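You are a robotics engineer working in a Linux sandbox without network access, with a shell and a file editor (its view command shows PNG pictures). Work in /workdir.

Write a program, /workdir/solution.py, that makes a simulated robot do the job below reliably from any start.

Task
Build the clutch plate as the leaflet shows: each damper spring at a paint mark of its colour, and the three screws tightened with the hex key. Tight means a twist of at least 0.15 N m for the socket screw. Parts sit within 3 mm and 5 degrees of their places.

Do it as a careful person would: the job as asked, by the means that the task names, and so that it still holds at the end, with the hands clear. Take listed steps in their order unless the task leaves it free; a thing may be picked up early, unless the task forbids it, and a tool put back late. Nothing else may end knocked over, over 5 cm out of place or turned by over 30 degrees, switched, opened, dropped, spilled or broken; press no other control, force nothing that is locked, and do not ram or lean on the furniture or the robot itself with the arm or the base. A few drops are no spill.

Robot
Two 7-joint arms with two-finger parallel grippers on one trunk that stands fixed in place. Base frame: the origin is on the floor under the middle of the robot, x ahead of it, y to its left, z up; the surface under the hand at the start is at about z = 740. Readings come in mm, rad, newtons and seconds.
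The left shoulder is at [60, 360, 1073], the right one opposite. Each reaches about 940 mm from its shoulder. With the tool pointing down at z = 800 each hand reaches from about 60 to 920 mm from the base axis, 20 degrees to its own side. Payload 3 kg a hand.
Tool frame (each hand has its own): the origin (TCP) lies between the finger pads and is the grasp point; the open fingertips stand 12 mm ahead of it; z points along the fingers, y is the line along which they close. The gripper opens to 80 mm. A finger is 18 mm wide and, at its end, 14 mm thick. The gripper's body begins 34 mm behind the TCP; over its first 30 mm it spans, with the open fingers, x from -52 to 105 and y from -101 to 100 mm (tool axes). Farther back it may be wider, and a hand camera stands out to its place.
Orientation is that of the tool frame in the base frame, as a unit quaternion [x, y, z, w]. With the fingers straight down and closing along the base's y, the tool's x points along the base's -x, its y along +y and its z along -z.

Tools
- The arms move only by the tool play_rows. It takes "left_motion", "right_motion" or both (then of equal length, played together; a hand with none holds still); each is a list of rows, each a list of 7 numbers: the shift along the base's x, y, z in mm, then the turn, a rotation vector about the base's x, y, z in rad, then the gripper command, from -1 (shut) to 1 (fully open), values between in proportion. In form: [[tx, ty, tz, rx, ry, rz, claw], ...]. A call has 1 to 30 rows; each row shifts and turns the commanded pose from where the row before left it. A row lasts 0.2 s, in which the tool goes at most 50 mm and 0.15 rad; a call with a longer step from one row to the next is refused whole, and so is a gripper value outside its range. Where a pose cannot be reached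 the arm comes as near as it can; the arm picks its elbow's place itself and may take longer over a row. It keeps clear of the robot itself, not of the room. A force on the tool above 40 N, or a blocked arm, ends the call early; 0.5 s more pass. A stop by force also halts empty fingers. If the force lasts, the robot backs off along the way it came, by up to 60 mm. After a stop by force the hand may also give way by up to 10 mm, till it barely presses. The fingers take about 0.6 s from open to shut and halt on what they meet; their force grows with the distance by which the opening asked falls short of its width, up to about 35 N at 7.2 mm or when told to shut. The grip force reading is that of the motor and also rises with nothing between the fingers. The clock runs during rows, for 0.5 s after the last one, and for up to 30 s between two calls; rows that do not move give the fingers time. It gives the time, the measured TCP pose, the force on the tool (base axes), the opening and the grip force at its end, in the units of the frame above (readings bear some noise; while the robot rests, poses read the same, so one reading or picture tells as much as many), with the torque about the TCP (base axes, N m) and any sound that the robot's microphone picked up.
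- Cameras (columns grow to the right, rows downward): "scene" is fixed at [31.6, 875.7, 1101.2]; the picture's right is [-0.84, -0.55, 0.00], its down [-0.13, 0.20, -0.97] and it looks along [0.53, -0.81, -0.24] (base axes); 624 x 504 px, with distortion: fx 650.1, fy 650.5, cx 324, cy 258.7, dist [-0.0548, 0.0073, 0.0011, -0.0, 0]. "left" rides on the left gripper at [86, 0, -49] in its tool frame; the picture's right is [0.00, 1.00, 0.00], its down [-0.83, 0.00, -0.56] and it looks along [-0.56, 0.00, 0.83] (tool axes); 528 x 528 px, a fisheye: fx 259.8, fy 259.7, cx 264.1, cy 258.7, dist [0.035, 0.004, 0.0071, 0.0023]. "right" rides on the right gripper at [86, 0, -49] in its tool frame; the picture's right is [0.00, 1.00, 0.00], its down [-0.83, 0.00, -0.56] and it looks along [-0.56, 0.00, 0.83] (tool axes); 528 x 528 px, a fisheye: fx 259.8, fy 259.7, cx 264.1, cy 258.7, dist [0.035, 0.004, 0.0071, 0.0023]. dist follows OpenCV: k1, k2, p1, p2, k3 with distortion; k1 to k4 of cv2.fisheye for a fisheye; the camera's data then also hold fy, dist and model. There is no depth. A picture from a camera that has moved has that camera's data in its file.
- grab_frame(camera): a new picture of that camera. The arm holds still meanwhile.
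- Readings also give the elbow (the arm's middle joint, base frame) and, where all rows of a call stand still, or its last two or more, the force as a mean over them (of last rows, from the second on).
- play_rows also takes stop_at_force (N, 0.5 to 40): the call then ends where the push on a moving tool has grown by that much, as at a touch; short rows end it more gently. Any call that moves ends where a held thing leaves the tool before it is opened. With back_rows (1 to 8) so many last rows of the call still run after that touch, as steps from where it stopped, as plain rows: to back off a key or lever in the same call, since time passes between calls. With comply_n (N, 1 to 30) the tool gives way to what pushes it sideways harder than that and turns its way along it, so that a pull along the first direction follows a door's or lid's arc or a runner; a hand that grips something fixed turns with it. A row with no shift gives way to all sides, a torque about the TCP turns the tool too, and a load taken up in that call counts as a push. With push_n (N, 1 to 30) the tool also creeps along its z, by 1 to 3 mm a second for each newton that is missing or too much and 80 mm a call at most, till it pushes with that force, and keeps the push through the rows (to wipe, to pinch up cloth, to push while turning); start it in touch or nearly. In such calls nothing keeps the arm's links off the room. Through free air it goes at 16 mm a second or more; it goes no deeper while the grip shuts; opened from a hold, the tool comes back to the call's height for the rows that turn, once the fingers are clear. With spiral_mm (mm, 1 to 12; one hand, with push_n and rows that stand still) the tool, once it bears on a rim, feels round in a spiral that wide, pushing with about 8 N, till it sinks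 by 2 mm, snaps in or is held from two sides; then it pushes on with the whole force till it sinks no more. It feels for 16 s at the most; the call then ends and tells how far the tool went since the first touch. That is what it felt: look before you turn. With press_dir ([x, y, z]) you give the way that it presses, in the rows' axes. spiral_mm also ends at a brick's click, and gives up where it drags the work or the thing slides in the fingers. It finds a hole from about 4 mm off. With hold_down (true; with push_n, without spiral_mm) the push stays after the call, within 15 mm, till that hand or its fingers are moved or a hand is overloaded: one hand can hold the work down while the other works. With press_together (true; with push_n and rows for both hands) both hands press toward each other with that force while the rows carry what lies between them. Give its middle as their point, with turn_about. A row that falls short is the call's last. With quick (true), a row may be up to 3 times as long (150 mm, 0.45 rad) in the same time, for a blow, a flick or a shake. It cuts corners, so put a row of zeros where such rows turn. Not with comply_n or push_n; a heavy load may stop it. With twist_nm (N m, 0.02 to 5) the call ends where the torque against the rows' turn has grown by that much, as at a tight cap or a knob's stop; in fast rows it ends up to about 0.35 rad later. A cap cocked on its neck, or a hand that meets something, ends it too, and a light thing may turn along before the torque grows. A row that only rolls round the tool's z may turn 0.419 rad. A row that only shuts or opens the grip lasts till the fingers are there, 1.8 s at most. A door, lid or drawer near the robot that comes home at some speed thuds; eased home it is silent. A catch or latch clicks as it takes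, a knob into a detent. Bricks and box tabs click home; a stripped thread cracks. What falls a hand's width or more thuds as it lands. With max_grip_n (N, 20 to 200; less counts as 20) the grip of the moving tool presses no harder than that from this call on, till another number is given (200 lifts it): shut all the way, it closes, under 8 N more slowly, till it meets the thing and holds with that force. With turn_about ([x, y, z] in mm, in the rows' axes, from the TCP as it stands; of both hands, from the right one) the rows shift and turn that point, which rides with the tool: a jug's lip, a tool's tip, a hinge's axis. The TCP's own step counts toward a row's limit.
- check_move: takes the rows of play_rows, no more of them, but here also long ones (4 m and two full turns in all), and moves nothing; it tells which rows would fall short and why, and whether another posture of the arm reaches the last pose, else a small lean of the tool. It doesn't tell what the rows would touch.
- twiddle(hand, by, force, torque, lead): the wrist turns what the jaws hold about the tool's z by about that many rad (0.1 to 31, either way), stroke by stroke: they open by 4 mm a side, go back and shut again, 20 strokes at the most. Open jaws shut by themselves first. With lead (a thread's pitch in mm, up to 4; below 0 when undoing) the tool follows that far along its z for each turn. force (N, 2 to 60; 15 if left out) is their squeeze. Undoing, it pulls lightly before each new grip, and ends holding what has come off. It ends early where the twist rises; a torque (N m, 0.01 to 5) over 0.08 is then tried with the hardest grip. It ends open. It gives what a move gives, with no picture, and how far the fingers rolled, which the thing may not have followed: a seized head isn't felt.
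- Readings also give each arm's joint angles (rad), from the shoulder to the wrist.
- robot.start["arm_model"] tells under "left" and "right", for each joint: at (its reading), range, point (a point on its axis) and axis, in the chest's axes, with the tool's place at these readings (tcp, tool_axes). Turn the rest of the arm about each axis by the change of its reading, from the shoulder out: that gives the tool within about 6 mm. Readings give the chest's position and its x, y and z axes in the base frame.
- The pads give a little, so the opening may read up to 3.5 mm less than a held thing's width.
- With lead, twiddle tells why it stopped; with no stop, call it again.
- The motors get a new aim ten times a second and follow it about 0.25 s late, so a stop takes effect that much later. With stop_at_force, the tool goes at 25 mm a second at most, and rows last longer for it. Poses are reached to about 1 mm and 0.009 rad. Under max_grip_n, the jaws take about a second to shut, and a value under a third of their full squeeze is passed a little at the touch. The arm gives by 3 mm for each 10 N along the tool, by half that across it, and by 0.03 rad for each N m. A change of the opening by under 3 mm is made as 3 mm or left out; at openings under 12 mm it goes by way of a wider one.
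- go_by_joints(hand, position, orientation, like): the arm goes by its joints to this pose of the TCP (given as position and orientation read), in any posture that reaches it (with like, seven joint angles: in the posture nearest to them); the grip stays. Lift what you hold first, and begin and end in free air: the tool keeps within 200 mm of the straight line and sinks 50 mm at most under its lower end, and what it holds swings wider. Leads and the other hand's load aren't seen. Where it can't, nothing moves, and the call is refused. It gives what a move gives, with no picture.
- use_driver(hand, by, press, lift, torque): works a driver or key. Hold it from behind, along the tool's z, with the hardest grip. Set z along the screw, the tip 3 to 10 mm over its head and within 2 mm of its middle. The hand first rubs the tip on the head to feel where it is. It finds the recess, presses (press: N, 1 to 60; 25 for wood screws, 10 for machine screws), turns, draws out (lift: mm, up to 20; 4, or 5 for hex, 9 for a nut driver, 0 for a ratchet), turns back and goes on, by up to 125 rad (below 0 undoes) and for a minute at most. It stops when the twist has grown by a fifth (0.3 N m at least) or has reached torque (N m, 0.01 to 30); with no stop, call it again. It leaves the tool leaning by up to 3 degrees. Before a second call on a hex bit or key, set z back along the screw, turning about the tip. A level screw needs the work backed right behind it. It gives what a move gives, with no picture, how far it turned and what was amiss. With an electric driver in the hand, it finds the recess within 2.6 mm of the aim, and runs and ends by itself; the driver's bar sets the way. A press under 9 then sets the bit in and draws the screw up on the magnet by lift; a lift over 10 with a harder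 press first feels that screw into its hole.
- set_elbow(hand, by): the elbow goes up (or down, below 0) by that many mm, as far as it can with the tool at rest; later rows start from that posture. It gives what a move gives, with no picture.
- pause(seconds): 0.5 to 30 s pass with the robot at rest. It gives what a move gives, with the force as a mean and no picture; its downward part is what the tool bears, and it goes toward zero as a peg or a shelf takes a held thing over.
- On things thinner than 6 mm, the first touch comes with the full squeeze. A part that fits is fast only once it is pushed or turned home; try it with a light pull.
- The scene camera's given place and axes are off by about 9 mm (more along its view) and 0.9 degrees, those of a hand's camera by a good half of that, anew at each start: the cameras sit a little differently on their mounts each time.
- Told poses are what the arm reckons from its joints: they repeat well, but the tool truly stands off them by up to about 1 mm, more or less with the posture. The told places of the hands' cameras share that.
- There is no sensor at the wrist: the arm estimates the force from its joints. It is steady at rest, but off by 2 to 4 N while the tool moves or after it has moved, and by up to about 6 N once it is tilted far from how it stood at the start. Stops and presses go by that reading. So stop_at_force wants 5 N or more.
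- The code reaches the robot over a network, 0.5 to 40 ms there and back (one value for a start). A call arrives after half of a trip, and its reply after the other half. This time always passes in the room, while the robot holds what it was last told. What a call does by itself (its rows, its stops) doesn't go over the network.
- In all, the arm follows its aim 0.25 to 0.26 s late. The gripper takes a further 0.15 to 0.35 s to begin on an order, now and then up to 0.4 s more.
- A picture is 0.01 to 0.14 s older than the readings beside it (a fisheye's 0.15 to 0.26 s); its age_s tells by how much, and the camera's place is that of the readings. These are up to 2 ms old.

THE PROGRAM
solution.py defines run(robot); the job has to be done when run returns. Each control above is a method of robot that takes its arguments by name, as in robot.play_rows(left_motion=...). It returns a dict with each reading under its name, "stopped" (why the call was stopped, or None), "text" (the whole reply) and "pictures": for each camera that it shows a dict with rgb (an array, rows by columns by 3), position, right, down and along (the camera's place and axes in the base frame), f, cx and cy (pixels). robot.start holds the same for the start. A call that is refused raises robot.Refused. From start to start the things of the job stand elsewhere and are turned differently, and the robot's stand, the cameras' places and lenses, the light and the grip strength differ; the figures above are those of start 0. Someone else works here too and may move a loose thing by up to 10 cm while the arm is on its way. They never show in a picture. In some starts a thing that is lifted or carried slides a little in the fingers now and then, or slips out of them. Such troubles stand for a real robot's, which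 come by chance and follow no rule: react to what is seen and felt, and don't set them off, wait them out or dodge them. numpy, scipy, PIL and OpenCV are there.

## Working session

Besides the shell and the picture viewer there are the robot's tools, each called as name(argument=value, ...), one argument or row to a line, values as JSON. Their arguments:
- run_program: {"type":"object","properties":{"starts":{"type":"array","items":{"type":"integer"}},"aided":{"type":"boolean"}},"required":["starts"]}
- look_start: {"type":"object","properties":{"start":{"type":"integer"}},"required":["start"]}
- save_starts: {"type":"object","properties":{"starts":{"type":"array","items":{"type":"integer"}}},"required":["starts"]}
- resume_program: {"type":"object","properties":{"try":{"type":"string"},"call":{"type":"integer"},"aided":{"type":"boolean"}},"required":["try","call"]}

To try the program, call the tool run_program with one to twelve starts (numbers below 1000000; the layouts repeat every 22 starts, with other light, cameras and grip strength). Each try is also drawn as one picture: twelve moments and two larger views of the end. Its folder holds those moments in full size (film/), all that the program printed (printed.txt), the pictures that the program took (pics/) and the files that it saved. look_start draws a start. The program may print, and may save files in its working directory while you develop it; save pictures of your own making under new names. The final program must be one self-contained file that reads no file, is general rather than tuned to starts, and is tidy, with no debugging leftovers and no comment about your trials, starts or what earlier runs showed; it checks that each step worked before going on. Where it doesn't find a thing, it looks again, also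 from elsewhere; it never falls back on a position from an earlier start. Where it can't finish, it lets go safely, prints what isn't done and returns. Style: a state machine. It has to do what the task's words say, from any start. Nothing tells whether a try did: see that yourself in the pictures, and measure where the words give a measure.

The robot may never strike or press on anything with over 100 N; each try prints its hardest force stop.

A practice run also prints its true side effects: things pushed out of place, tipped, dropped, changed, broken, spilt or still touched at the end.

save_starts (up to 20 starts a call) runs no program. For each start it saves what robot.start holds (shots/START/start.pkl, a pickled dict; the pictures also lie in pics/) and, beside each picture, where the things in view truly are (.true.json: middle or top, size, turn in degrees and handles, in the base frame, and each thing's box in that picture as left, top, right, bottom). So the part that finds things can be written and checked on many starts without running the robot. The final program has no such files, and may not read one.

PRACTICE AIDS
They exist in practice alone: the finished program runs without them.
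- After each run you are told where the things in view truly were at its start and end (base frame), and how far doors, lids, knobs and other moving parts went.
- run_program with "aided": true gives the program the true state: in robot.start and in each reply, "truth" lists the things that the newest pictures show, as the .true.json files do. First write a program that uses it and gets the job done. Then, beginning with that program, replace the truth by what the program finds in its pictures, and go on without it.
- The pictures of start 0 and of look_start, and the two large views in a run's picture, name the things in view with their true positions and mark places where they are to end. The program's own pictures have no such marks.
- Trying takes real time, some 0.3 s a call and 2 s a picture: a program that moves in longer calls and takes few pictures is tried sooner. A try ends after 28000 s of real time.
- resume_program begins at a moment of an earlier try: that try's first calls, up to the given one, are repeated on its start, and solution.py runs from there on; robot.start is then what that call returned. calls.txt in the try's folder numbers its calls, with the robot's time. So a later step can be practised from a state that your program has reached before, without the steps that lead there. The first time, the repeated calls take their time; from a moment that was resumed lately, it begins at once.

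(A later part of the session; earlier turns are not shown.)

```bash
cd /workdir && sed -n 1,290p src/h_job.py
```

```text
# ---------------------------------------------------------------- the job

LOOKOUTS = {'left': [(-50, 310), (60, 400), (-120, 420), (-20, 0), (-120, 150), (-70, -200)],
            'right': [(-70, -240), (60, -340), (-120, -380), (-20, 0), (-120, -100), (-70, 200)]}
SEARCH = [0 * X, *0.9 * heading(round_the_clock(6)), *1.7 * heading(round_the_clock(12))]
SIDEWAYS = (0, 1, 1, 0, 0, 0)
SEATED_HEAD = 802.6  # level of a screw's top when it is home
LEFT_FOR_KEY = 2.0  # how far above that the fingers leave it
TWIST = 0.3
PATIENCE = 10  # setbacks that one step may have


def measure(room, part, views):
    """The pose of a part from several views; the first of them gave its rough place."""
    if part.kind is SCREW:
        return measure_screw(room, part, views)
    shape, eye = part.kind.shape, views[0].eye
    pose, share = fit(views, shape, part.pose, shape.play)
    if share < shape.sure:
        turns = [frame(turn=rotation_of(part.pose)) @ lean for lean in (frame(), *shape.leans)]
        starts = [along_sight(frame(place_of(part.pose)) @ turn, eye, resting(part.kind, 0 * Z, turn, level)[2, 3])
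                  for level in room.surfaces(part) for turn in turns]
        rough = sorted((fit(views, shape, start, shape.play, (6, 3)) for start in starts), key=lambda item: -item[1])
        fine = [fit(views, shape, start, shape.play) for start, _ in rough[:4]]
        pose, share = max([(pose, share), *fine], key=lambda item: item[1])
    return confirm(room.seated(Part(part.kind, shape.steadied(pose))), shape, views)


def measure_screw(room, part, views):
    for hole in room.holes():
        if apart(hole, part.pose) < 9:
            pose, share = fit(views, SCREW_HEAD, hole, SIDEWAYS, (3, 2))
            if share > SCREW_HEAD.sure:
                return confirm(Part(SCREW, pose), SCREW_HEAD, views)
    rough = sweep(views, SCREW.shape, place_of(part.pose), room.surfaces(part))
    pose, share = fit(views, SCREW.shape, rough, SCREW.shape.play, (3, 2, 2))
    if share < 0.42:
        raise Missed('what was sighted is no screw')
    return confirm(room.seated(Part(SCREW, SCREW.shape.steadied(pose))), SCREW.shape, views)


def confirm(part, shape, views):
    """The part at its exact place on its level, if the last view still shows it there."""
    pose = fit(views, shape, part.pose, np.c_[part.pose[:2, :3], np.zeros((2, 3))], (3, 2))[0]
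    if fit(views[-1:], shape, pose, [0.3, 0.3, 0.3, 0, 0, 0], (3,))[1] < 0.25:
        raise Missed(f'the {part.kind.name} is not where it was seen')
    return Part(part.kind, pose)


def key_on(screw, load, yaw=0.0):
    """The hand's pose with the key upright and its tip on a screw's head."""
    return frame(place_of(screw) + (10 + KEY_LENGTH) * Z, yaw * Z) @ inverse(load.pose)


class Job:
    """The state machine. Each state is a method that returns the next one."""

    def __init__(self, robot):
        self.robot, self.room = robot, None
        self.arms = {side: Arm(robot, side) for side in ('left', 'right')}
        self.arm, self.parked = None, set()
        self.todo, self.untightened = [], []
        self.step = None  # the step whose seat the part in hand goes to
        self.target, self.views = None, []  # the grasp that is planned, and the views that it rests on
        self.setbacks, self.lost_at = 0, None

    def use(self, side):
        """Work with this arm, the other being out of the way."""
        for other in self.arms.keys() - self.parked - {side}:
            self.arms[other].park()
        self.arm, self.parked = self.arms[side], self.arms.keys() - {side}
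        if self.arm.disc is not None:
            self.room.disc = self.arm.disc
        return self.arm

    # ---- getting ready

    def find_disc(self):
        left = self.arms['left']
        views = [View(picture, told_pose(picture)) for picture in map(self.robot.start['pictures'].get, self.arms)]
        for place in ((520, 200, 1080), (680, 150, 1080), None):
            found = [item for view in views for item in spot(view, WINDOWS, (600, 0, DISC_LEVEL), 260, 3)]
            score, pose = max(found, key=lambda item: item[0], default=(0, None))
            if score > 0.55:
                break
            if place is None:
                raise Trouble('the clutch disc is not in sight')
            left.glide(hand_pose(place))
            views = [left.look()]
        self.room = Room(frame(place_of(pose), wrapped(rotation_of(pose)[2], np.pi / 3) * Z))
        for arm in self.arms.values():
            arm.room = self.room
        return self.calibrate

    def calibrate(self):
        """Learn where each camera truly sits, and read the paint marks."""
        for side in ('left', 'right'):
            if self.arms[side].disc is not None:
                continue
            arm, views, tools = self.use(side), [], []
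            for yaw, slant, aside in ((-1.2, 0.2, 0), (0, 0.35, 0.4), (0, 0.35, -0.4), (1.2, 0.2, 0)):
                views.append(arm.look_at(place_of(self.room.disc), 180 + 15 * self.setbacks, yaw, 2, slant, aside))
                tools.append(arm.pose)
            arm.mount, disc = calibrate(views, tools, arm.mount, self.room.disc)
            bare_steel = np.vstack([radius * heading(round_the_clock(60)) for radius in (32, 72)])
            arm.gain = 100 / np.median([view.colours_at(carry(disc, bare_steel)) for view in views], (0, 1))
            marks = np.median([view.colours_at(carry(disc, MARK_RADIUS * heading(SIXTHS))) for view in views], 0)
            colours = [RED_SPRING if hue(c, RED) > hue(c, YELLOW) else YELLOW_SPRING for c in marks * arm.gain]
            if colours.count(RED_SPRING) != 3:
                raise Trouble('the paint marks cannot be read')
            arm.disc = self.room.disc = disc
            self.room.built = [Part(KEY, disc @ KEY_IN_STAND)]
            self.todo = leaflet(colours)
        return self.next_step

    def next_step(self):
        self.setbacks = 0
        for arm in self.arms.values():
            arm.failures = []
        if self.todo and self.todo[0].kind is KEY:
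            self.room.loose += [part for part in self.room.built if part.kind is KEY]
            self.room.built = [part for part in self.room.built if part.kind is not KEY]
        return self.find if self.todo else self.finish

    # ---- planning

    def grasp(self, part):
        """The easiest grasp of a part that also lets the hand do the next thing with it."""
        kind, best = part.kind, NO_CHOICE
        maps = self.room.maps([other for other in self.room.loose if apart(other.pose, part.pose) > 9])
        groups = [[Choice(hold.cost, part.pose @ kind.alike @ hold.pose, hold, part)] for hold in kind.holds]
        stood_up = part.pose[2, 0] > 0.99 and part.pose[2, 3] > DISC_LEVEL
        if kind is SCREW and not stood_up:
            groups.append([Choice(hold.cost + 6, part.pose @ hold.pose, hold, part) for hold in pinches(part.pose)])
        for group in groups:
            options = [option._replace(cost=option.cost + self.reluctance(option.pose)) for option in group]
            choice = self.arm.choose(options, hand_points(group[0].hold.opening), maps, min(best.cost, 50))
            if choice is not NO_CHOICE:
                load = Part(kind, inverse(choice.hold.pose), choice.hold)
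                cost = choice.cost + self.release(load, best.cost - choice.cost, not stood_up).cost
                best = min(best, choice._replace(cost=cost + (self.effort(load) if kind is KEY else 0)), key=cost_of)
        return best

    def reluctance(self, poses):
        """A cost for turning the hand far, and for a low slant."""
        return 0.1 * turn_between(poses, self.arm.goal) + 100 * (slant_of(poses) > 0.9)

    def open_steps(self, kind):
        """The steps that come next; like parts may go in in any order."""
        return list(takewhile(lambda step: step.kind is kind, self.todo))

    def release(self, load, limit=np.inf, may_rest=True):
        """The easiest pose from which a load can be let go: on its seat, or a screw also where it can be taken better."""
        kind, best = load.kind, NO_CHOICE
        if load.hold.give < 3:
            options = []
            for step in self.open_steps(kind):
                poses = self.arm.disc @ step.pose @ kind.alike @ inverse(load.pose)
                options += [Choice(extra / 4 + 100 * (slant_of(poses) > 0.45), shifted(poses, (kind.drop + extra) * Z), part=step)
                            for extra in (0, 2, 6)]
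            best = self.arm.choose(options, hand_points(round(load.hold.width + 4)), [(self.room.heights(1), 0)], 50)
        if kind is SCREW and may_rest:
            for rests in (stands(), beds(SCREW))[load.hold.give > 3:]:
                if min(cost for cost, _ in rests) < min(best.cost, limit):
                    best = min(best, self.put_down(load, rests), key=cost_of)
        return best

    def put_down(self, load, rests):
        """The easiest pose in which a load can be put down in one of these ways."""
        options = [Choice(cost, shifted(self.arm.disc @ rest, 3 * Z) @ load.kind.alike @ inverse(load.pose))
                   for cost, rest in rests]
        return self.arm.choose(options, hand_with(load, load.hold.opening), self.room.maps(self.room.loose, (20, 6)))

    def effort(self, load):
        """A cost for the strokes that the key, so held, needs at the screws."""
        heights = self.room.heights(4)
        poses = [key_on(self.arm.disc @ screw, load) for screw in self.untightened]
        return sum(4 / angle if angle > 1.3 else 50 for _, angle in (self.arm.stroke(pose, heights) for pose in poses))

    def take_aim(self, part):
        self.target = self.grasp(part)
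        if self.target is NO_CHOICE:
            raise Missed(f'the {part.kind.name} cannot be grasped there')
        return self.target

    # ---- finding and taking a part

    def note_parts(self, view, centre, half):
        """Bring the room's loose parts up to date within a square."""
        room, wanted = self.room, [step.kind for step in self.todo]
        kinds = {kind.name: kind for kind in wanted if kind is wanted[0] or (kind.pat and kind.side == self.arm.side)}
        room.loose = [part for part in room.loose
                      if part.kind.name not in kinds or np.abs(place_of(part.pose) - centre)[:2].max() > half]
        for kind in kinds.values():
            middle = np.r_[centre[:2], centre[2] + kind.rest]
            sighted = dark_spots(view, middle, half) if kind is SCREW else spot(view, kind.shape, middle, half)
            parts = [room.settled(Part(kind, pose), view.eye) for _, pose in sighted]
            room.loose += [part for part in parts if self.is_new(part)][:wanted.count(kind) + 2 * (kind is SCREW)]

    def is_new(self, part):
        """Whether what was sighted lies on the table and is none of the parts that are built in."""
        x = carry(inverse(self.room.disc), place_of(part.pose))[0]
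        known = [other for other in self.room.built if other.kind is part.kind and part.kind is not WASHER]
        return TABLE_EDGE + 4 < x < 175 and all(apart(other.pose, part.pose) > 13 for other in known)

    def survey(self, centre):
        y = carry(inverse(self.room.disc), centre)[1]
        arm = self.use(self.arm.side if abs(y) < 160 else 'left' if y > 0 else 'right')
        self.note_parts(arm.look_at(centre, 300), centre, 210)

    def find(self):
        """Look for the next part, farther and farther afield, till one is found that a hand can take."""
        kind, tried = self.todo[0].kind, []
        for centre in [self.lost_at, *[self.room.at(place, 0) for place in LOOKOUTS[kind.side]]]:
            if centre is not None:
                with suppress(Missed):
                    self.survey(self.room.ground(centre))
            for side in sorted(self.arms, key=lambda side: side != kind.side):
                parts = [part for part in self.room.loose if part.kind is kind
                         and not any(side == other and apart(pose, part.pose) < 10 for other, pose in tried)]
                if parts:
                    self.use(side)
                for grasp, part in sorted(zip(map(self.grasp, parts), parts), key=self.urgency):
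                    tried.append((side, part.pose))
                    with suppress(Missed):
                        return self.inspect(part, grasp)
        raise Trouble(f'no {kind.name} is within reach')

    def urgency(self, candidate):
        """What lies on the disc is taken first, then what is easiest."""
        grasp, part = candidate
        return apart(part.pose, self.room.disc) > DISC_RADIUS, grasp.cost

    def inspect(self, part, grasp):
        """Look at a part from close by and plan its grasp."""
        arm, room, (kind, pose, _) = self.arm, self.room, part
        yaw = 0 if grasp is NO_CHOICE or kind is SCREW else bearing(-grasp.pose[:3, 0])
        self.views = [arm.look_at(place_of(pose), 150, yaw)]
        self.note_parts(self.views[0], place_of(pose) - kind.rest * Z, 50)
        near = [part for part in room.loose if part.kind is kind and apart(part.pose, pose) < 22]
        if not near:
            raise Missed(f'the {kind.name} is not where it was seen')
        part = min(near, key=lambda part: apart(part.pose, pose))
        if kind is SCREW or grasp is NO_CHOICE or self.setbacks:
            self.views += [arm.look_at(place_of(part.pose), 100, yaw, 0.6, 0.5, aside) for aside in (0.7, -0.7)]
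            part = measure(room, part, self.views)
        else:
            part = Part(kind, fit(self.views, kind.shape, part.pose, [4, 4, 0, 0, 0, 10])[0])
        seats = [step for step in self.open_steps(kind) if apart(arm.disc @ step.pose, part.pose) < 3]
        fallen_in = seats and (self.lost_at is not None or kind is SCREW) and kind is not KEY
        self.lost_at = None
        if fallen_in:
            self.step = seats[0]
            room.loose = [other for other in room.loose if apart(other.pose, part.pose) > 9]
            return self.run_down if kind is SCREW else self.check
        self.take_aim(part)
        return self.pick

    def pick(self):
        arm, grasp = self.arm, self.target
        arm.grip(grasp.hold.opening)
        arm.travel(shifted(grasp.pose, 32 * Z))
        grasp = self.take_aim(measure(self.room, grasp.part, [*self.views, arm.look()]))
        self.close_on(grasp)
        way_out = self.room.way_out(grasp.part)
        if way_out.any():
            arm.lift(3)
            arm.glide(shifted(arm.goal, way_out), 8)
        arm.lift(45 if arm.load.kind is KEY else 30)
        self.check_load(arm.look())
        return self.aim_key if arm.load.kind is KEY and self.untightened else self.place

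    def close_on(self, grasp):
        arm, (kind, pose, _), hold = self.arm, grasp.part, grasp.hold
        arm.grip(hold.opening)
        if turn_between(grasp.pose, arm.goal) > 0.5:
            arm.travel(shifted(grasp.pose, 32 * Z))
        arm.glide(shifted(grasp.pose, 22 * Z))
        arm.failures.append(grasp.pose)
        if arm.feel(shifted(grasp.pose, -hold.plunge * Z), 9, 5) > 2.5 + hold.plunge:
            raise Trouble(f'the fingers met something on their way to the {kind.name}')
        arm.grip(0)
        if abs(arm.width - hold.width) > hold.give:
            arm.grip(hold.opening)
            raise Trouble(f'the jaws did not close rightly on the {kind.name}')
        arm.failures.pop()
        held = inverse(arm.pose) @ grasp.pose @ inverse(hold.pose)
        held[1, 3] = inverse(hold.pose)[1, 3]
        if isinstance(kind.shape, Rod):
            held[:3, :3] = hold.pose[:3, :3].T
```

```bash
cd /workdir && sed -n 290,530p src/h_job.py; cat dev/z_debug.py
```

```text
            held[:3, :3] = hold.pose[:3, :3].T
        arm.load = Part(kind, held, hold)
        self.room.loose = [part for part in self.room.loose if apart(part.pose, pose) > 9]

    def check_load(self, view):
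        """See that the part is still in the jaws. Follow a screw or the key if it has turned or slid there."""
        arm, (kind, held, hold) = self.arm, self.arm.load
        if abs(arm.width - hold.width) > hold.give:
            raise Trouble(f'the {kind.name} is no longer rightly in the jaws')
        pose = arm.pose @ held
        if kind is KEY:
            pose = fit([view], KEY_SHAFT, pose @ UPRIGHT, [0, 0, 0, 0, 3, 3], (10, 6, 3, 2))[0] @ inverse(UPRIGHT)
        elif kind is SCREW and hold.give < 3:
            slide, swing = np.r_[2 * pose[2, :3], 0, 0, 0], (0, 0, 0.6, 0, 10, 0)
            seen, share = fit([view], SCREW.shape, pose, [slide, swing], (10, 6, 3, 2))
            if share > 0.55 and (turn_between(seen, pose) > 0.12 or abs(seen[2, 3] - pose[2, 3]) > 1.5):
                pose = seen
        arm.load = arm.load._replace(pose=inverse(arm.pose) @ pose)

    # ---- putting a part in

    def place(self):
        arm, load = self.arm, self.arm.load
        kind, release = load.kind, self.release(load)
        if release is NO_CHOICE:
            raise Trouble(f'the {kind.name} cannot be put in as it is held')
        if release.part is None:
            self.set_down(release.pose)
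            return self.find
        self.step = release.part
        arm.travel(shifted(release.pose, kind.entry * Z))
        view = arm.look()
        self.check_load(view)
        pose = shifted(release.pose @ load.pose @ inverse(arm.load.pose), self.drift(view))
        height = kind.entry
        for offset in SEARCH:
            arm.glide(shifted(pose, offset + height * Z))
            left = arm.feel(shifted(pose, offset - 0.5 * Z))
            if left < kind.leeway:
                break
            height = left + 3
            arm.lift(4)
        else:
            raise Trouble(f'the {kind.name} does not go in')
        self.let_go(6)
        return self.run_down if kind is SCREW else self.check

    def drift(self, view):
        """How far the disc lies from its known place, as the arm sees it in its present posture."""
        disc, share = fit([view], MARKS, self.arm.disc, [1, 1, 0, 0, 0, 0], (3, 2))
        return (place_of(disc) - place_of(self.arm.disc)) * (share > 0.25)

    def let_go(self, play):
        arm = self.arm
        arm.grip(arm.width + play)
        arm.load = None
        arm.lift(30)

    def set_down(self, pose):
        """Put the load down on a free place."""
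        arm, load = self.arm, self.arm.load
        self.setbacks += 0.5
        arm.travel(shifted(pose, 12 * Z))
        self.check_load(arm.look())
        arm.feel(shifted(pose, -7 * Z), 6, 2)
        self.room.loose.insert(0, Part(load.kind, arm.pose @ load.pose))
        self.let_go(12)

    def pat(self, top, opening):
        """Press lightly with the fingertips on what stands at a point. Returns how much higher than that it is."""
        arm = self.arm
        poses = hand_pose(top + 24 * Z, bearing(-arm.goal[:3, 0])) @ spins(12)
        pose = arm.choose([Choice(turn_between(poses, arm.goal), poses)], hand_points(opening), self.room.maps()).pose
        if pose is None:
            raise Missed(f'the {arm.side} hand cannot reach the seat')
        arm.grip(opening)
        arm.travel(pose)
        excess = arm.feel(shifted(pose, -18 * Z), 10) - 6
        arm.lift(25)
        return excess

    def check(self):
        """Feel that the part lies flat on its seat, and see that it is there and rightly turned."""
        arm, (kind, seat, _) = self.arm, self.step
        seat = arm.disc @ seat
        excess = self.pat(place_of(seat) + kind.pat[1] * Z, kind.pat[0]) if kind.pat else 0
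        view = arm.look_at(place_of(seat), 130, bearing(-arm.goal[:3, 0]))
        pose, share = fit([view], STEEL_ON_STEEL.get(kind.name, kind.shape), seat, [1, 1, 1, 0, 0, 2])
        if abs(excess) > 1.7 or share < 0.3 or apart(pose, seat) > 2.8 or turn_between(pose, seat) > 0.08:
            self.room.loose.append(Part(kind, shifted(seat, max(excess, 0) * Z)))
            raise Trouble(f'the {kind.name} does not sit rightly')
        return self.tick_off(seat)

    def tick_off(self, pose):
        self.room.built.append(Part(self.step.kind, pose))
        self.todo = [step for step in self.todo if step is not self.step]
        return self.next_step

    # ---- the screws

    def run_down(self):
        """Start the screw with the fingers and run it down till it stands a little short of the cover."""
        angles = {side: self.finger_stroke(arm, self.step.pose)[1] for side, arm in self.arms.items()}
        arm = self.use(self.arm.side if angles[self.arm.side] > 2.5 else max(angles, key=angles.get))
        screw = self.gauge_screw(arm.disc @ self.step.pose)
        turns = (screw[2, 3] + 10 - SEATED_HEAD - LEFT_FOR_KEY) / LEAD
        if turns < 0.7:
            self.untightened.append(inverse(arm.disc) @ screw)
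            return self.tick_off(screw)
        self.setbacks += 1
        start, stroke = self.finger_stroke(arm, inverse(arm.disc) @ screw)
        if stroke < 1 or self.setbacks >= PATIENCE:
            raise Trouble('the screw cannot be run down')
        count = int(np.ceil(2 * np.pi * turns / stroke))
        angle = 2 * np.pi * turns / count
        arm.travel(shifted(start, 20 * Z))
        arm.feel(start, 9, 5)
        for index in range(count):
            if index:
                arm.turn(-angle, place_of(screw), step=0.4)
            arm.grip(0)
            turned_well = abs(arm.width - 12.2) < 2 and arm.turn(angle, place_of(screw), LEAD, 0.4)
            arm.grip(20)
            if not turned_well:
                raise Trouble('the screw does not turn in the fingers')
        arm.lift(20)
        return self.run_down

    def finger_stroke(self, arm, screw):
        return arm.stroke(hand_pose(place_of(arm.disc @ screw) + 15 * Z), self.room.heights(4))

    def gauge_screw(self, screw):
        """Feel how high a screw stands in its post, and see just where."""
        arm = self.arm
        self.lost_at = place_of(screw)
        excess = self.pat(place_of(screw) + 6 * Z, 0) - 4
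        arm.grip(20)
        pose, share = fit([arm.look()], SCREW_HEAD, shifted(screw, excess * Z), SIDEWAYS, (3, 2))
        if share < 0.45 or apart(pose, screw) > 2.5 or not -9 < excess < 2:
            raise Trouble('the screw does not stand in its post')
        self.lost_at = None
        return pose

    def aim_key(self):
        """Bring the key over the next screw, and feel its tip into the socket."""
        arm, screw = self.arm, self.arm.disc @ self.untightened[0]
        start, self.angle = arm.stroke(key_on(screw, arm.load), self.room.heights(4))
        yaw = bearing((start @ arm.load.pose)[:3, 0])
        arm.travel(shifted(start, 32 * Z))
        view = arm.look()
        self.check_load(view)
        screw = fit([view], SCREW_HEAD, screw, SIDEWAYS, (3, 2))[0]
        excess = self.peck(shifted(key_on(screw, arm.load, yaw), 3.5 * start[:3, 1]), 12)
        arm.load = arm.load._replace(pose=arm.load.pose @ frame(-excess * Z))
        arm.lift(32 - excess)
        self.check_load(arm.look())
        for index, offset in enumerate(SEARCH):
            pose = shifted(key_on(screw, arm.load, yaw), offset)
            if self.peck(pose) < -2.5:
                self.axis = place_of(screw) + offset
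                return self.drive
            arm.lift(2)
        raise Trouble('the key does not find the socket')

    def peck(self, pose, height=2.5):
        """Lower the key from above a pose till it touches. Returns how far above the pose that is."""
        self.arm.glide(shifted(pose, height * Z), 15)
        return self.arm.feel(shifted(pose, -6 * Z), 5, 1.5) - 6

    def drive(self):
        """Turn the screw stroke by stroke, as long as the key finds its way back in, till it is tight."""
        arm = self.arm
        for _ in range(12):
            start = arm.goal
            for sixth in range(int(self.angle * 3 / np.pi + 0.01)):
                if not arm.turn(np.pi / 3, self.axis, LEAD, 0.07, twist_nm=TWIST) and self.is_tight():
                    arm.lift(12, 3)
                    self.untightened.pop(0)
                    self.setbacks = 0
                    return self.aim_key if self.untightened else self.place
            sunk = start[2, 3] - arm.goal[2, 3]
            self.untightened[0] = shifted(self.untightened[0], -sunk * Z)
            arm.turn(-0.04, self.axis)
            arm.lift(8, 3)
            arm.turn(0.04 - (sixth + 1) * np.pi / 3, self.axis)
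            if self.peck(shifted(start, (4.2 - sunk) * Z)) > -2.5:
                arm.lift(10)
                self.setbacks += 0.3
                return self.aim_key
        raise Trouble('the screw does not get tight')

    def is_tight(self):
        """Take the load off the key. Tells whether the screw was bearing enough twist."""
        arm = self.arm
        arm.wait(0.5)
        loaded = arm.twist
        arm.turn(-0.15, self.axis, step=0.03)
        arm.wait(0.5)
        return loaded - arm.twist > 0.25

    # ---- trouble and the end

    def recover(self):
        """Free the hand, put down what it may still hold, and take up the step again."""
        arm = self.arm
        if any(other.disc is None for other in self.arms.values()):
            return self.calibrate if self.room else self.give_up
        arm.wait(1)
        if arm.load and arm.width < 3:
            self.lost_at = np.r_[place_of(arm.pose)[:2], BOARD_LEVEL]
            arm.load = None
        arm.slide(shifted(arm.goal, 30 * Z), 10)
        if arm.load and arm.load.kind is KEY:
            return self.aim_key if self.untightened else self.place
        if arm.load:
            arm.load = arm.load._replace(hold=arm.load.hold._replace(width=arm.width))
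            pose = self.put_down(arm.load, beds(arm.load.kind)).pose
            if pose is None:
                return self.give_up
            self.set_down(pose)
        return self.find

    def give_up(self):
        print('Not done:', ', '.join(step.kind.name for step in self.todo))

    def finish(self):
        self.arm.park()


def run(robot):
    job = Job(robot)
    state = job.find_disc
    while state:
        try:
            state = state()
        except (Trouble, robot.Refused):
            job.setbacks += 1
            state = job.recover if job.setbacks < PATIENCE else job.give_up


# ======== dev only
import pickle, time, traceback, os
np.set_printoptions(precision=1, suppress=True, linewidth=250)
_D = dict(t=0.0, calls=0, looks=[], log=None, job=None, truth=None, n=0)
def _log(*a):
    if _D['log'] is None: _D['log'] = open('log.txt', 'a')
    print(f"{_D['calls']:4d} {_D['t']:6.1f}", *a, file=_D['log'], flush=True)
def _name(shape):
    for k, v in globals().items():
        if v is shape and k.isupper(): return k
        if isinstance(v, Kind) and v.shape is shape: return v.name
    return 'shape'
class _Robot:
    def __init__(s, r): s.r = r; s.start = r.start; s.Refused = r.Refused
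    def __getattr__(s, n):
        f = getattr(s.r, n)
        def g(**k):
            _D['calls'] += 1
            try: r = f(**k)
            except s.Refused as e: _log('REFUSED', n, e); raise
            _D['t'] = r.get('clock', _D['t']); _D['reply'] = r if 'clock' in r else _D.get('reply')
            if 'truth' in r and n == 'grab_frame': _D['truth'] = r['truth']
            extra = [l for l in r['text'].split('\n') if not l.startswith(('left_', 'right_', 'chest', 'clock', 'stopped', 'left joints', 'right joints', 'stops so far')) and n != 'grab_frame']
            if r.get('stopped') or extra: _log('   !', n, str(r.get('stopped'))[:90], str(extra)[:300])
            return r
        return g
_fit = fit
def fit(views, shape, pose, play, *a, **k):
    p, q = _fit(views, shape, pose, play, *a, **k); d = inverse(pose) @ p
    if a and a[0] == (6, 3): return p, q
    _log('   fit', _name(shape), [getattr(v, 'n', -1) for v in views], f'q={q:.2f}', place_of(p), 'd', place_of(p) - place_of(pose), 'deg', np.degrees(rotation_of(d)))
    _D['looks'].append(('fit', _name(shape), [getattr(v, 'n', -1) for v in views], pose, p, q))
    return p, q
_spot = spot
def spot(view, shape, *a, **k):
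    r = _spot(view, shape, *a, **k); _log('   spot', _name(shape), [(round(float(s), 2), place_of(p)[:2].round().tolist()) for s, p in r[:6]]); return r
_dark = dark_spots
def dark_spots(view, *a):
    r = _dark(view, *a); _log('   dark', [(round(float(s), 2), place_of(p)[:2].round().tolist()) for s, p in r[:7]]); return r
_mi = Missed.__init__
def _missed(s, *a): _mi(s, *a); _log('  MISSED', *a)
Missed.__init__ = _missed
def _wrap(cls, name, after):
    f = getattr(cls, name)
    def g(self, *a, **k):
        r = f(self, *a, **k); after(self, r, *a, **k); return r
    setattr(cls, name, g)
def _looked(arm, v):
    v.n = _D['calls']; _D['looks'].append(('look', v.n, arm.side, arm.pose, arm.mount, arm.gain, arm.disc, arm.load and (arm.load.kind.name, arm.load.pose), _D['truth']))
    tr = ''
    if arm.load and _D['truth']:
        T = [t for t in _D['truth'] if t['name'].split()[-1] == arm.load.kind.name.split()[-1]]
        if T:
            t = min(T, key=lambda t: length(t['centre'] - place_of(arm.pose))); tr = f"truth-load {t['centre'] - place_of(arm.pose @ arm.load.pose)} y{t['yaw']} t{t['tilt']}"
    _log('  look', arm.side, place_of(arm.pose), 'w', arm.width, tr)
_wrap(Arm, 'look', _looked)
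_wrap(Arm, 'travel', lambda a, r, p, *x, **k: _log('  travel', a.side, place_of(p), 'yaw', round(np.degrees(bearing(-p[:3, 0]))), 'tilt', round(np.degrees(np.arccos(-p[2, 2] * 0.999999))), a.joints))
_wrap(Arm, 'feel', lambda a, r, p, *x, **k: _log('  feel', place_of(p), 'off', place_of(a.pose) - place_of(p), 'F', _D['reply'][a.side + '_ft_force'], 'w', a.width))
_wrap(Arm, 'grip', lambda a, r, w: _log('  grip', a.side, round(w, 1), '->', a.width))
_wrap(Arm, 'turn', lambda a, r, ang, *x, **k: _log('  turn', round(ang, 2), 'off', place_of(a.pose) - place_of(a.goal), 'z', a.pose[2, 3], 'F', _D['reply'][a.side + '_ft_force'], 'M', _D['reply'][a.side + '_moment'], 'w', a.width, 'q7', round(a.joints[6], 2), r))
_wrap(Job, 'pat', lambda j, r, *a: _log('  pat', round(r, 1)))
_wrap(Job, 'peck', lambda j, r, *a: _log('  peck', round(r, 1)))
_wrap(Job, 'is_tight', lambda j, r, *a: _log('  is_tight', r))
_wrap(Arm, 'wait', lambda a, r, t: a.load and a.load.kind is KEY and _log('  wait M', _D['reply'][a.side + '_moment'], 'w', a.width))
def _screws():
    return [(t['centre'], t['yaw'], t['tilt']) for t in (_D['truth'] or []) if t['name'] in ('socket screw', 'long hex key') and t['centre'][2] > 785]
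_wrap(Job, 'check_load', lambda j, r, v: j.arm.load.kind is KEY and _log('  key', 'tip in tool', carry(j.arm.load.pose, -KEY_LENGTH * Z), _screws()))
_wrap(Job, 'take_aim', lambda j, r, p: _log('  aim', p.kind.name, place_of(p.pose), 'axis', np.degrees([bearing(p.pose[:3, 0]), np.arcsin(p.pose[2, 0] * .99999)]), 'cost %.1f' % r.cost, 'hold', ([h is r.hold for h in p.kind.holds] + [True]).index(True), round(r.hold.cost, 1), 'slant', round(np.degrees(slant_of(r.pose))), 'truth', [(t['centre'], t['tilt']) for t in (_D['truth'] or []) if t['name'].split()[-1] == p.kind.name.split()[-1] and length(t['centre'] - place_of(p.pose)) < 25]))
def _dump():
    j = _D['job']
    pickle.dump(_D['looks'], open('looks.pkl', 'wb'))
def _state(j):
    P = lambda L: [(p.kind.name, p.pose, p.hold and tuple(p.hold)) for p in L]
    return dict(room=j.room and (j.room.disc, P(j.room.built), P(j.room.loose)), todo=P(j.todo), step=[s is j.step for s in j.todo], parked=set(j.parked), side=j.arm and j.arm.side,
                arms={s: (a.mount, a.gain, a.disc, a.opening, a.goal, a.load and P([a.load])) for s, a in j.arms.items()},
                extra={k: v for k, v in vars(j).items() if k not in ('robot', 'room', 'todo', 'parked', 'arm', 'arms', 'target', 'views', 'step') and not callable(v)})
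def _restore(j, d):
    K = {v.name: v for v in globals().values() if isinstance(v, Kind)}; P = lambda L: [Part(K[n], p, w and Hold(*w)) for n, p, w in L]
    j.room = Room(d['room'][0]); j.room.built, j.room.loose = P(d['room'][1]), P(d['room'][2]); j.todo = P(d['todo']); j.parked = d['parked']; j.arm = j.arms[d['side']]
    vars(j).update(d['extra']); j.step = next((s for s, f in zip(j.todo, d['step']) if f), None)
    for s, a in j.arms.items():
        a.mount, a.gain, a.disc, a.opening, a.goal, l = d['arms'][s]; a.load = l and P(l)[0]; a.room = j.room
def run(robot):
    t0 = time.time(); states = {}; trouble_count = []
    robot = _Robot(robot)
    if RESUME:
        d = pickle.load(open(f'/workdir/runs/{RESUME[0]}/states.pkl', 'rb')); now = robot.start; robot.start = d['start']
        job = Job(robot); _restore(job, d[RESUME[1]]); state = getattr(job, d[RESUME[1]]['state']); _D['calls'] = RESUME[1]
        for a in job.arms.values(): a.note(now if 'clock' in now else d[RESUME[1]]['reply'])
    else:
        job = Job(robot); state = job.find_disc
    states['start'] = {k: v for k, v in robot.start.items()}
    _D['job'] = job
    try:
        while state:
            state = HOOK(job, state)
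            if not state: break
            _log('STATE', state.__name__, job.todo[0].kind.name if job.todo else '', len(job.todo))
            states[_D['calls']] = dict(_state(job), state=state.__name__, reply={k: v for k, v in (_D.get('reply') or {}).items() if k != 'pictures'})
            try: state = state()
            except (Trouble, robot.Refused) as trouble:
                _log('TROUBLE', trouble); trouble_count.append(f"{_D['calls']}:{str(trouble)[:50]}"); job.setbacks += 1; state = job.recover if job.setbacks < PATIENCE else job.give_up
            _dump(); pickle.dump(states, open('states.pkl', 'wb'))
    except Exception:
        _log(traceback.format_exc()); print('CRASH', traceback.format_exc()[-300:])
    _dump(); print(f"t={_D['t']:.0f} real={time.time() - t0:.0f}", trouble_count[:6])
RESUME = None
def HOOK(job, state): return state
```

```bash
cd /workdir && tail -12 solution.py && ls runs && cat dev/lv.py dev/ed.py && nproc
```

```text
    except Exception:
        _log(traceback.format_exc()); print('CRASH', traceback.format_exc()[-300:])
    _dump(); print(f"t={_D['t']:.0f} real={time.time() - t0:.0f}", trouble_count[:6])
RESUME = None
def HOOK(job, state): return state
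def HOOK(job, state):
    if state.__name__ == 'next_step' and len(job.todo) == 15:
        k = int(round(job.room.disc[0, 3] / 50)) % 3
        job.todo = [job.todo[10], job.todo[11 + k], job.todo[14]]
    if state.__name__ == 'find' and job.todo[0].kind is SCREW and not job.setbacks:
        job.room.loose = [Part(SCREW, p) for p in job.room.holes()[:3]]
    return state
003_start1
004_start0
005_start0
006_start0
007_start0
008_start0
009_start0
010_start0
011_start1
011_start10
011_start11
011_start13
011_start14
011_start19
011_start2
011_start5
011_start6
011_start7
011_start8
011_start9
012_start0
012_start1
012_start14
012_start16
012_start19
012_start2
012_start21
012_start7
013_start0
014_start0
014_start11
014_start13
014_start14
014_start2
014_start4
014_start5
014_start7
015_start23
015_start25
015_start26
015_start27
015_start28
015_start29
015_start30
015_start33
015_start36
015_start39
015_start40
015_start41
016_start45
016_start47
016_start49
016_start52
016_start58
016_start63
import sys,re
run,a,b=sys.argv[1],int(sys.argv[2]),int(sys.argv[3]); skip=sys.argv[4].split(',') if len(sys.argv)>4 else []
import glob
run=glob.glob(f'/workdir/runs/{run}*')[0] if '_' in run else None
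L=[l for l in open(run+'/log.txt').read().split('\n') if re.match(r' *\d+ +[\d.]+ ',l) and a<=int(l[:5])<=b]
out=[]
for i,l in enumerate(L):
    if any(s in l for s in skip) or re.search(r'(spot .*|dark) \[\]',l) or 'force on the tool changed' in l: continue
    m=re.search(r'fit (.*?) (\[.*?\])',l)
    if m and i+1<len(L) and m.group(0) in L[i+1]: continue
    n=l[:5].strip(); l=re.sub(r' +',' ',l[12:]).strip().replace('[ ','[').replace(' ]',']').replace('. ',' ').replace('.]',']').replace('-0 ','0 ').replace('-0]','0]')
    l=re.sub(r'(travel .* tilt \d+) \[.*',r'\1',l).replace('; the commanded pose is now the','').replace(' []','')
    if l.startswith('look') and 'truth' not in l: continue
    out.append(n+' '+l[:170])
print('\n'.join(out))
def sub(path, old, new):
    path='/workdir/src/'+path
    s=open(path).read(); assert s.count(old)==1,(path,old[:50],s.count(old)); open(path,'w').write(s.replace(old,new))
def between(path, a, b, new):
    path='/workdir/src/'+path
    s=open(path).read(); assert s.count(a)==1,(path,a,s.count(a)); i=s.index(a); j=s.index(b,i+1) if b else len(s); open(path,'w').write(s[:i]+new+s[j:])
2
```

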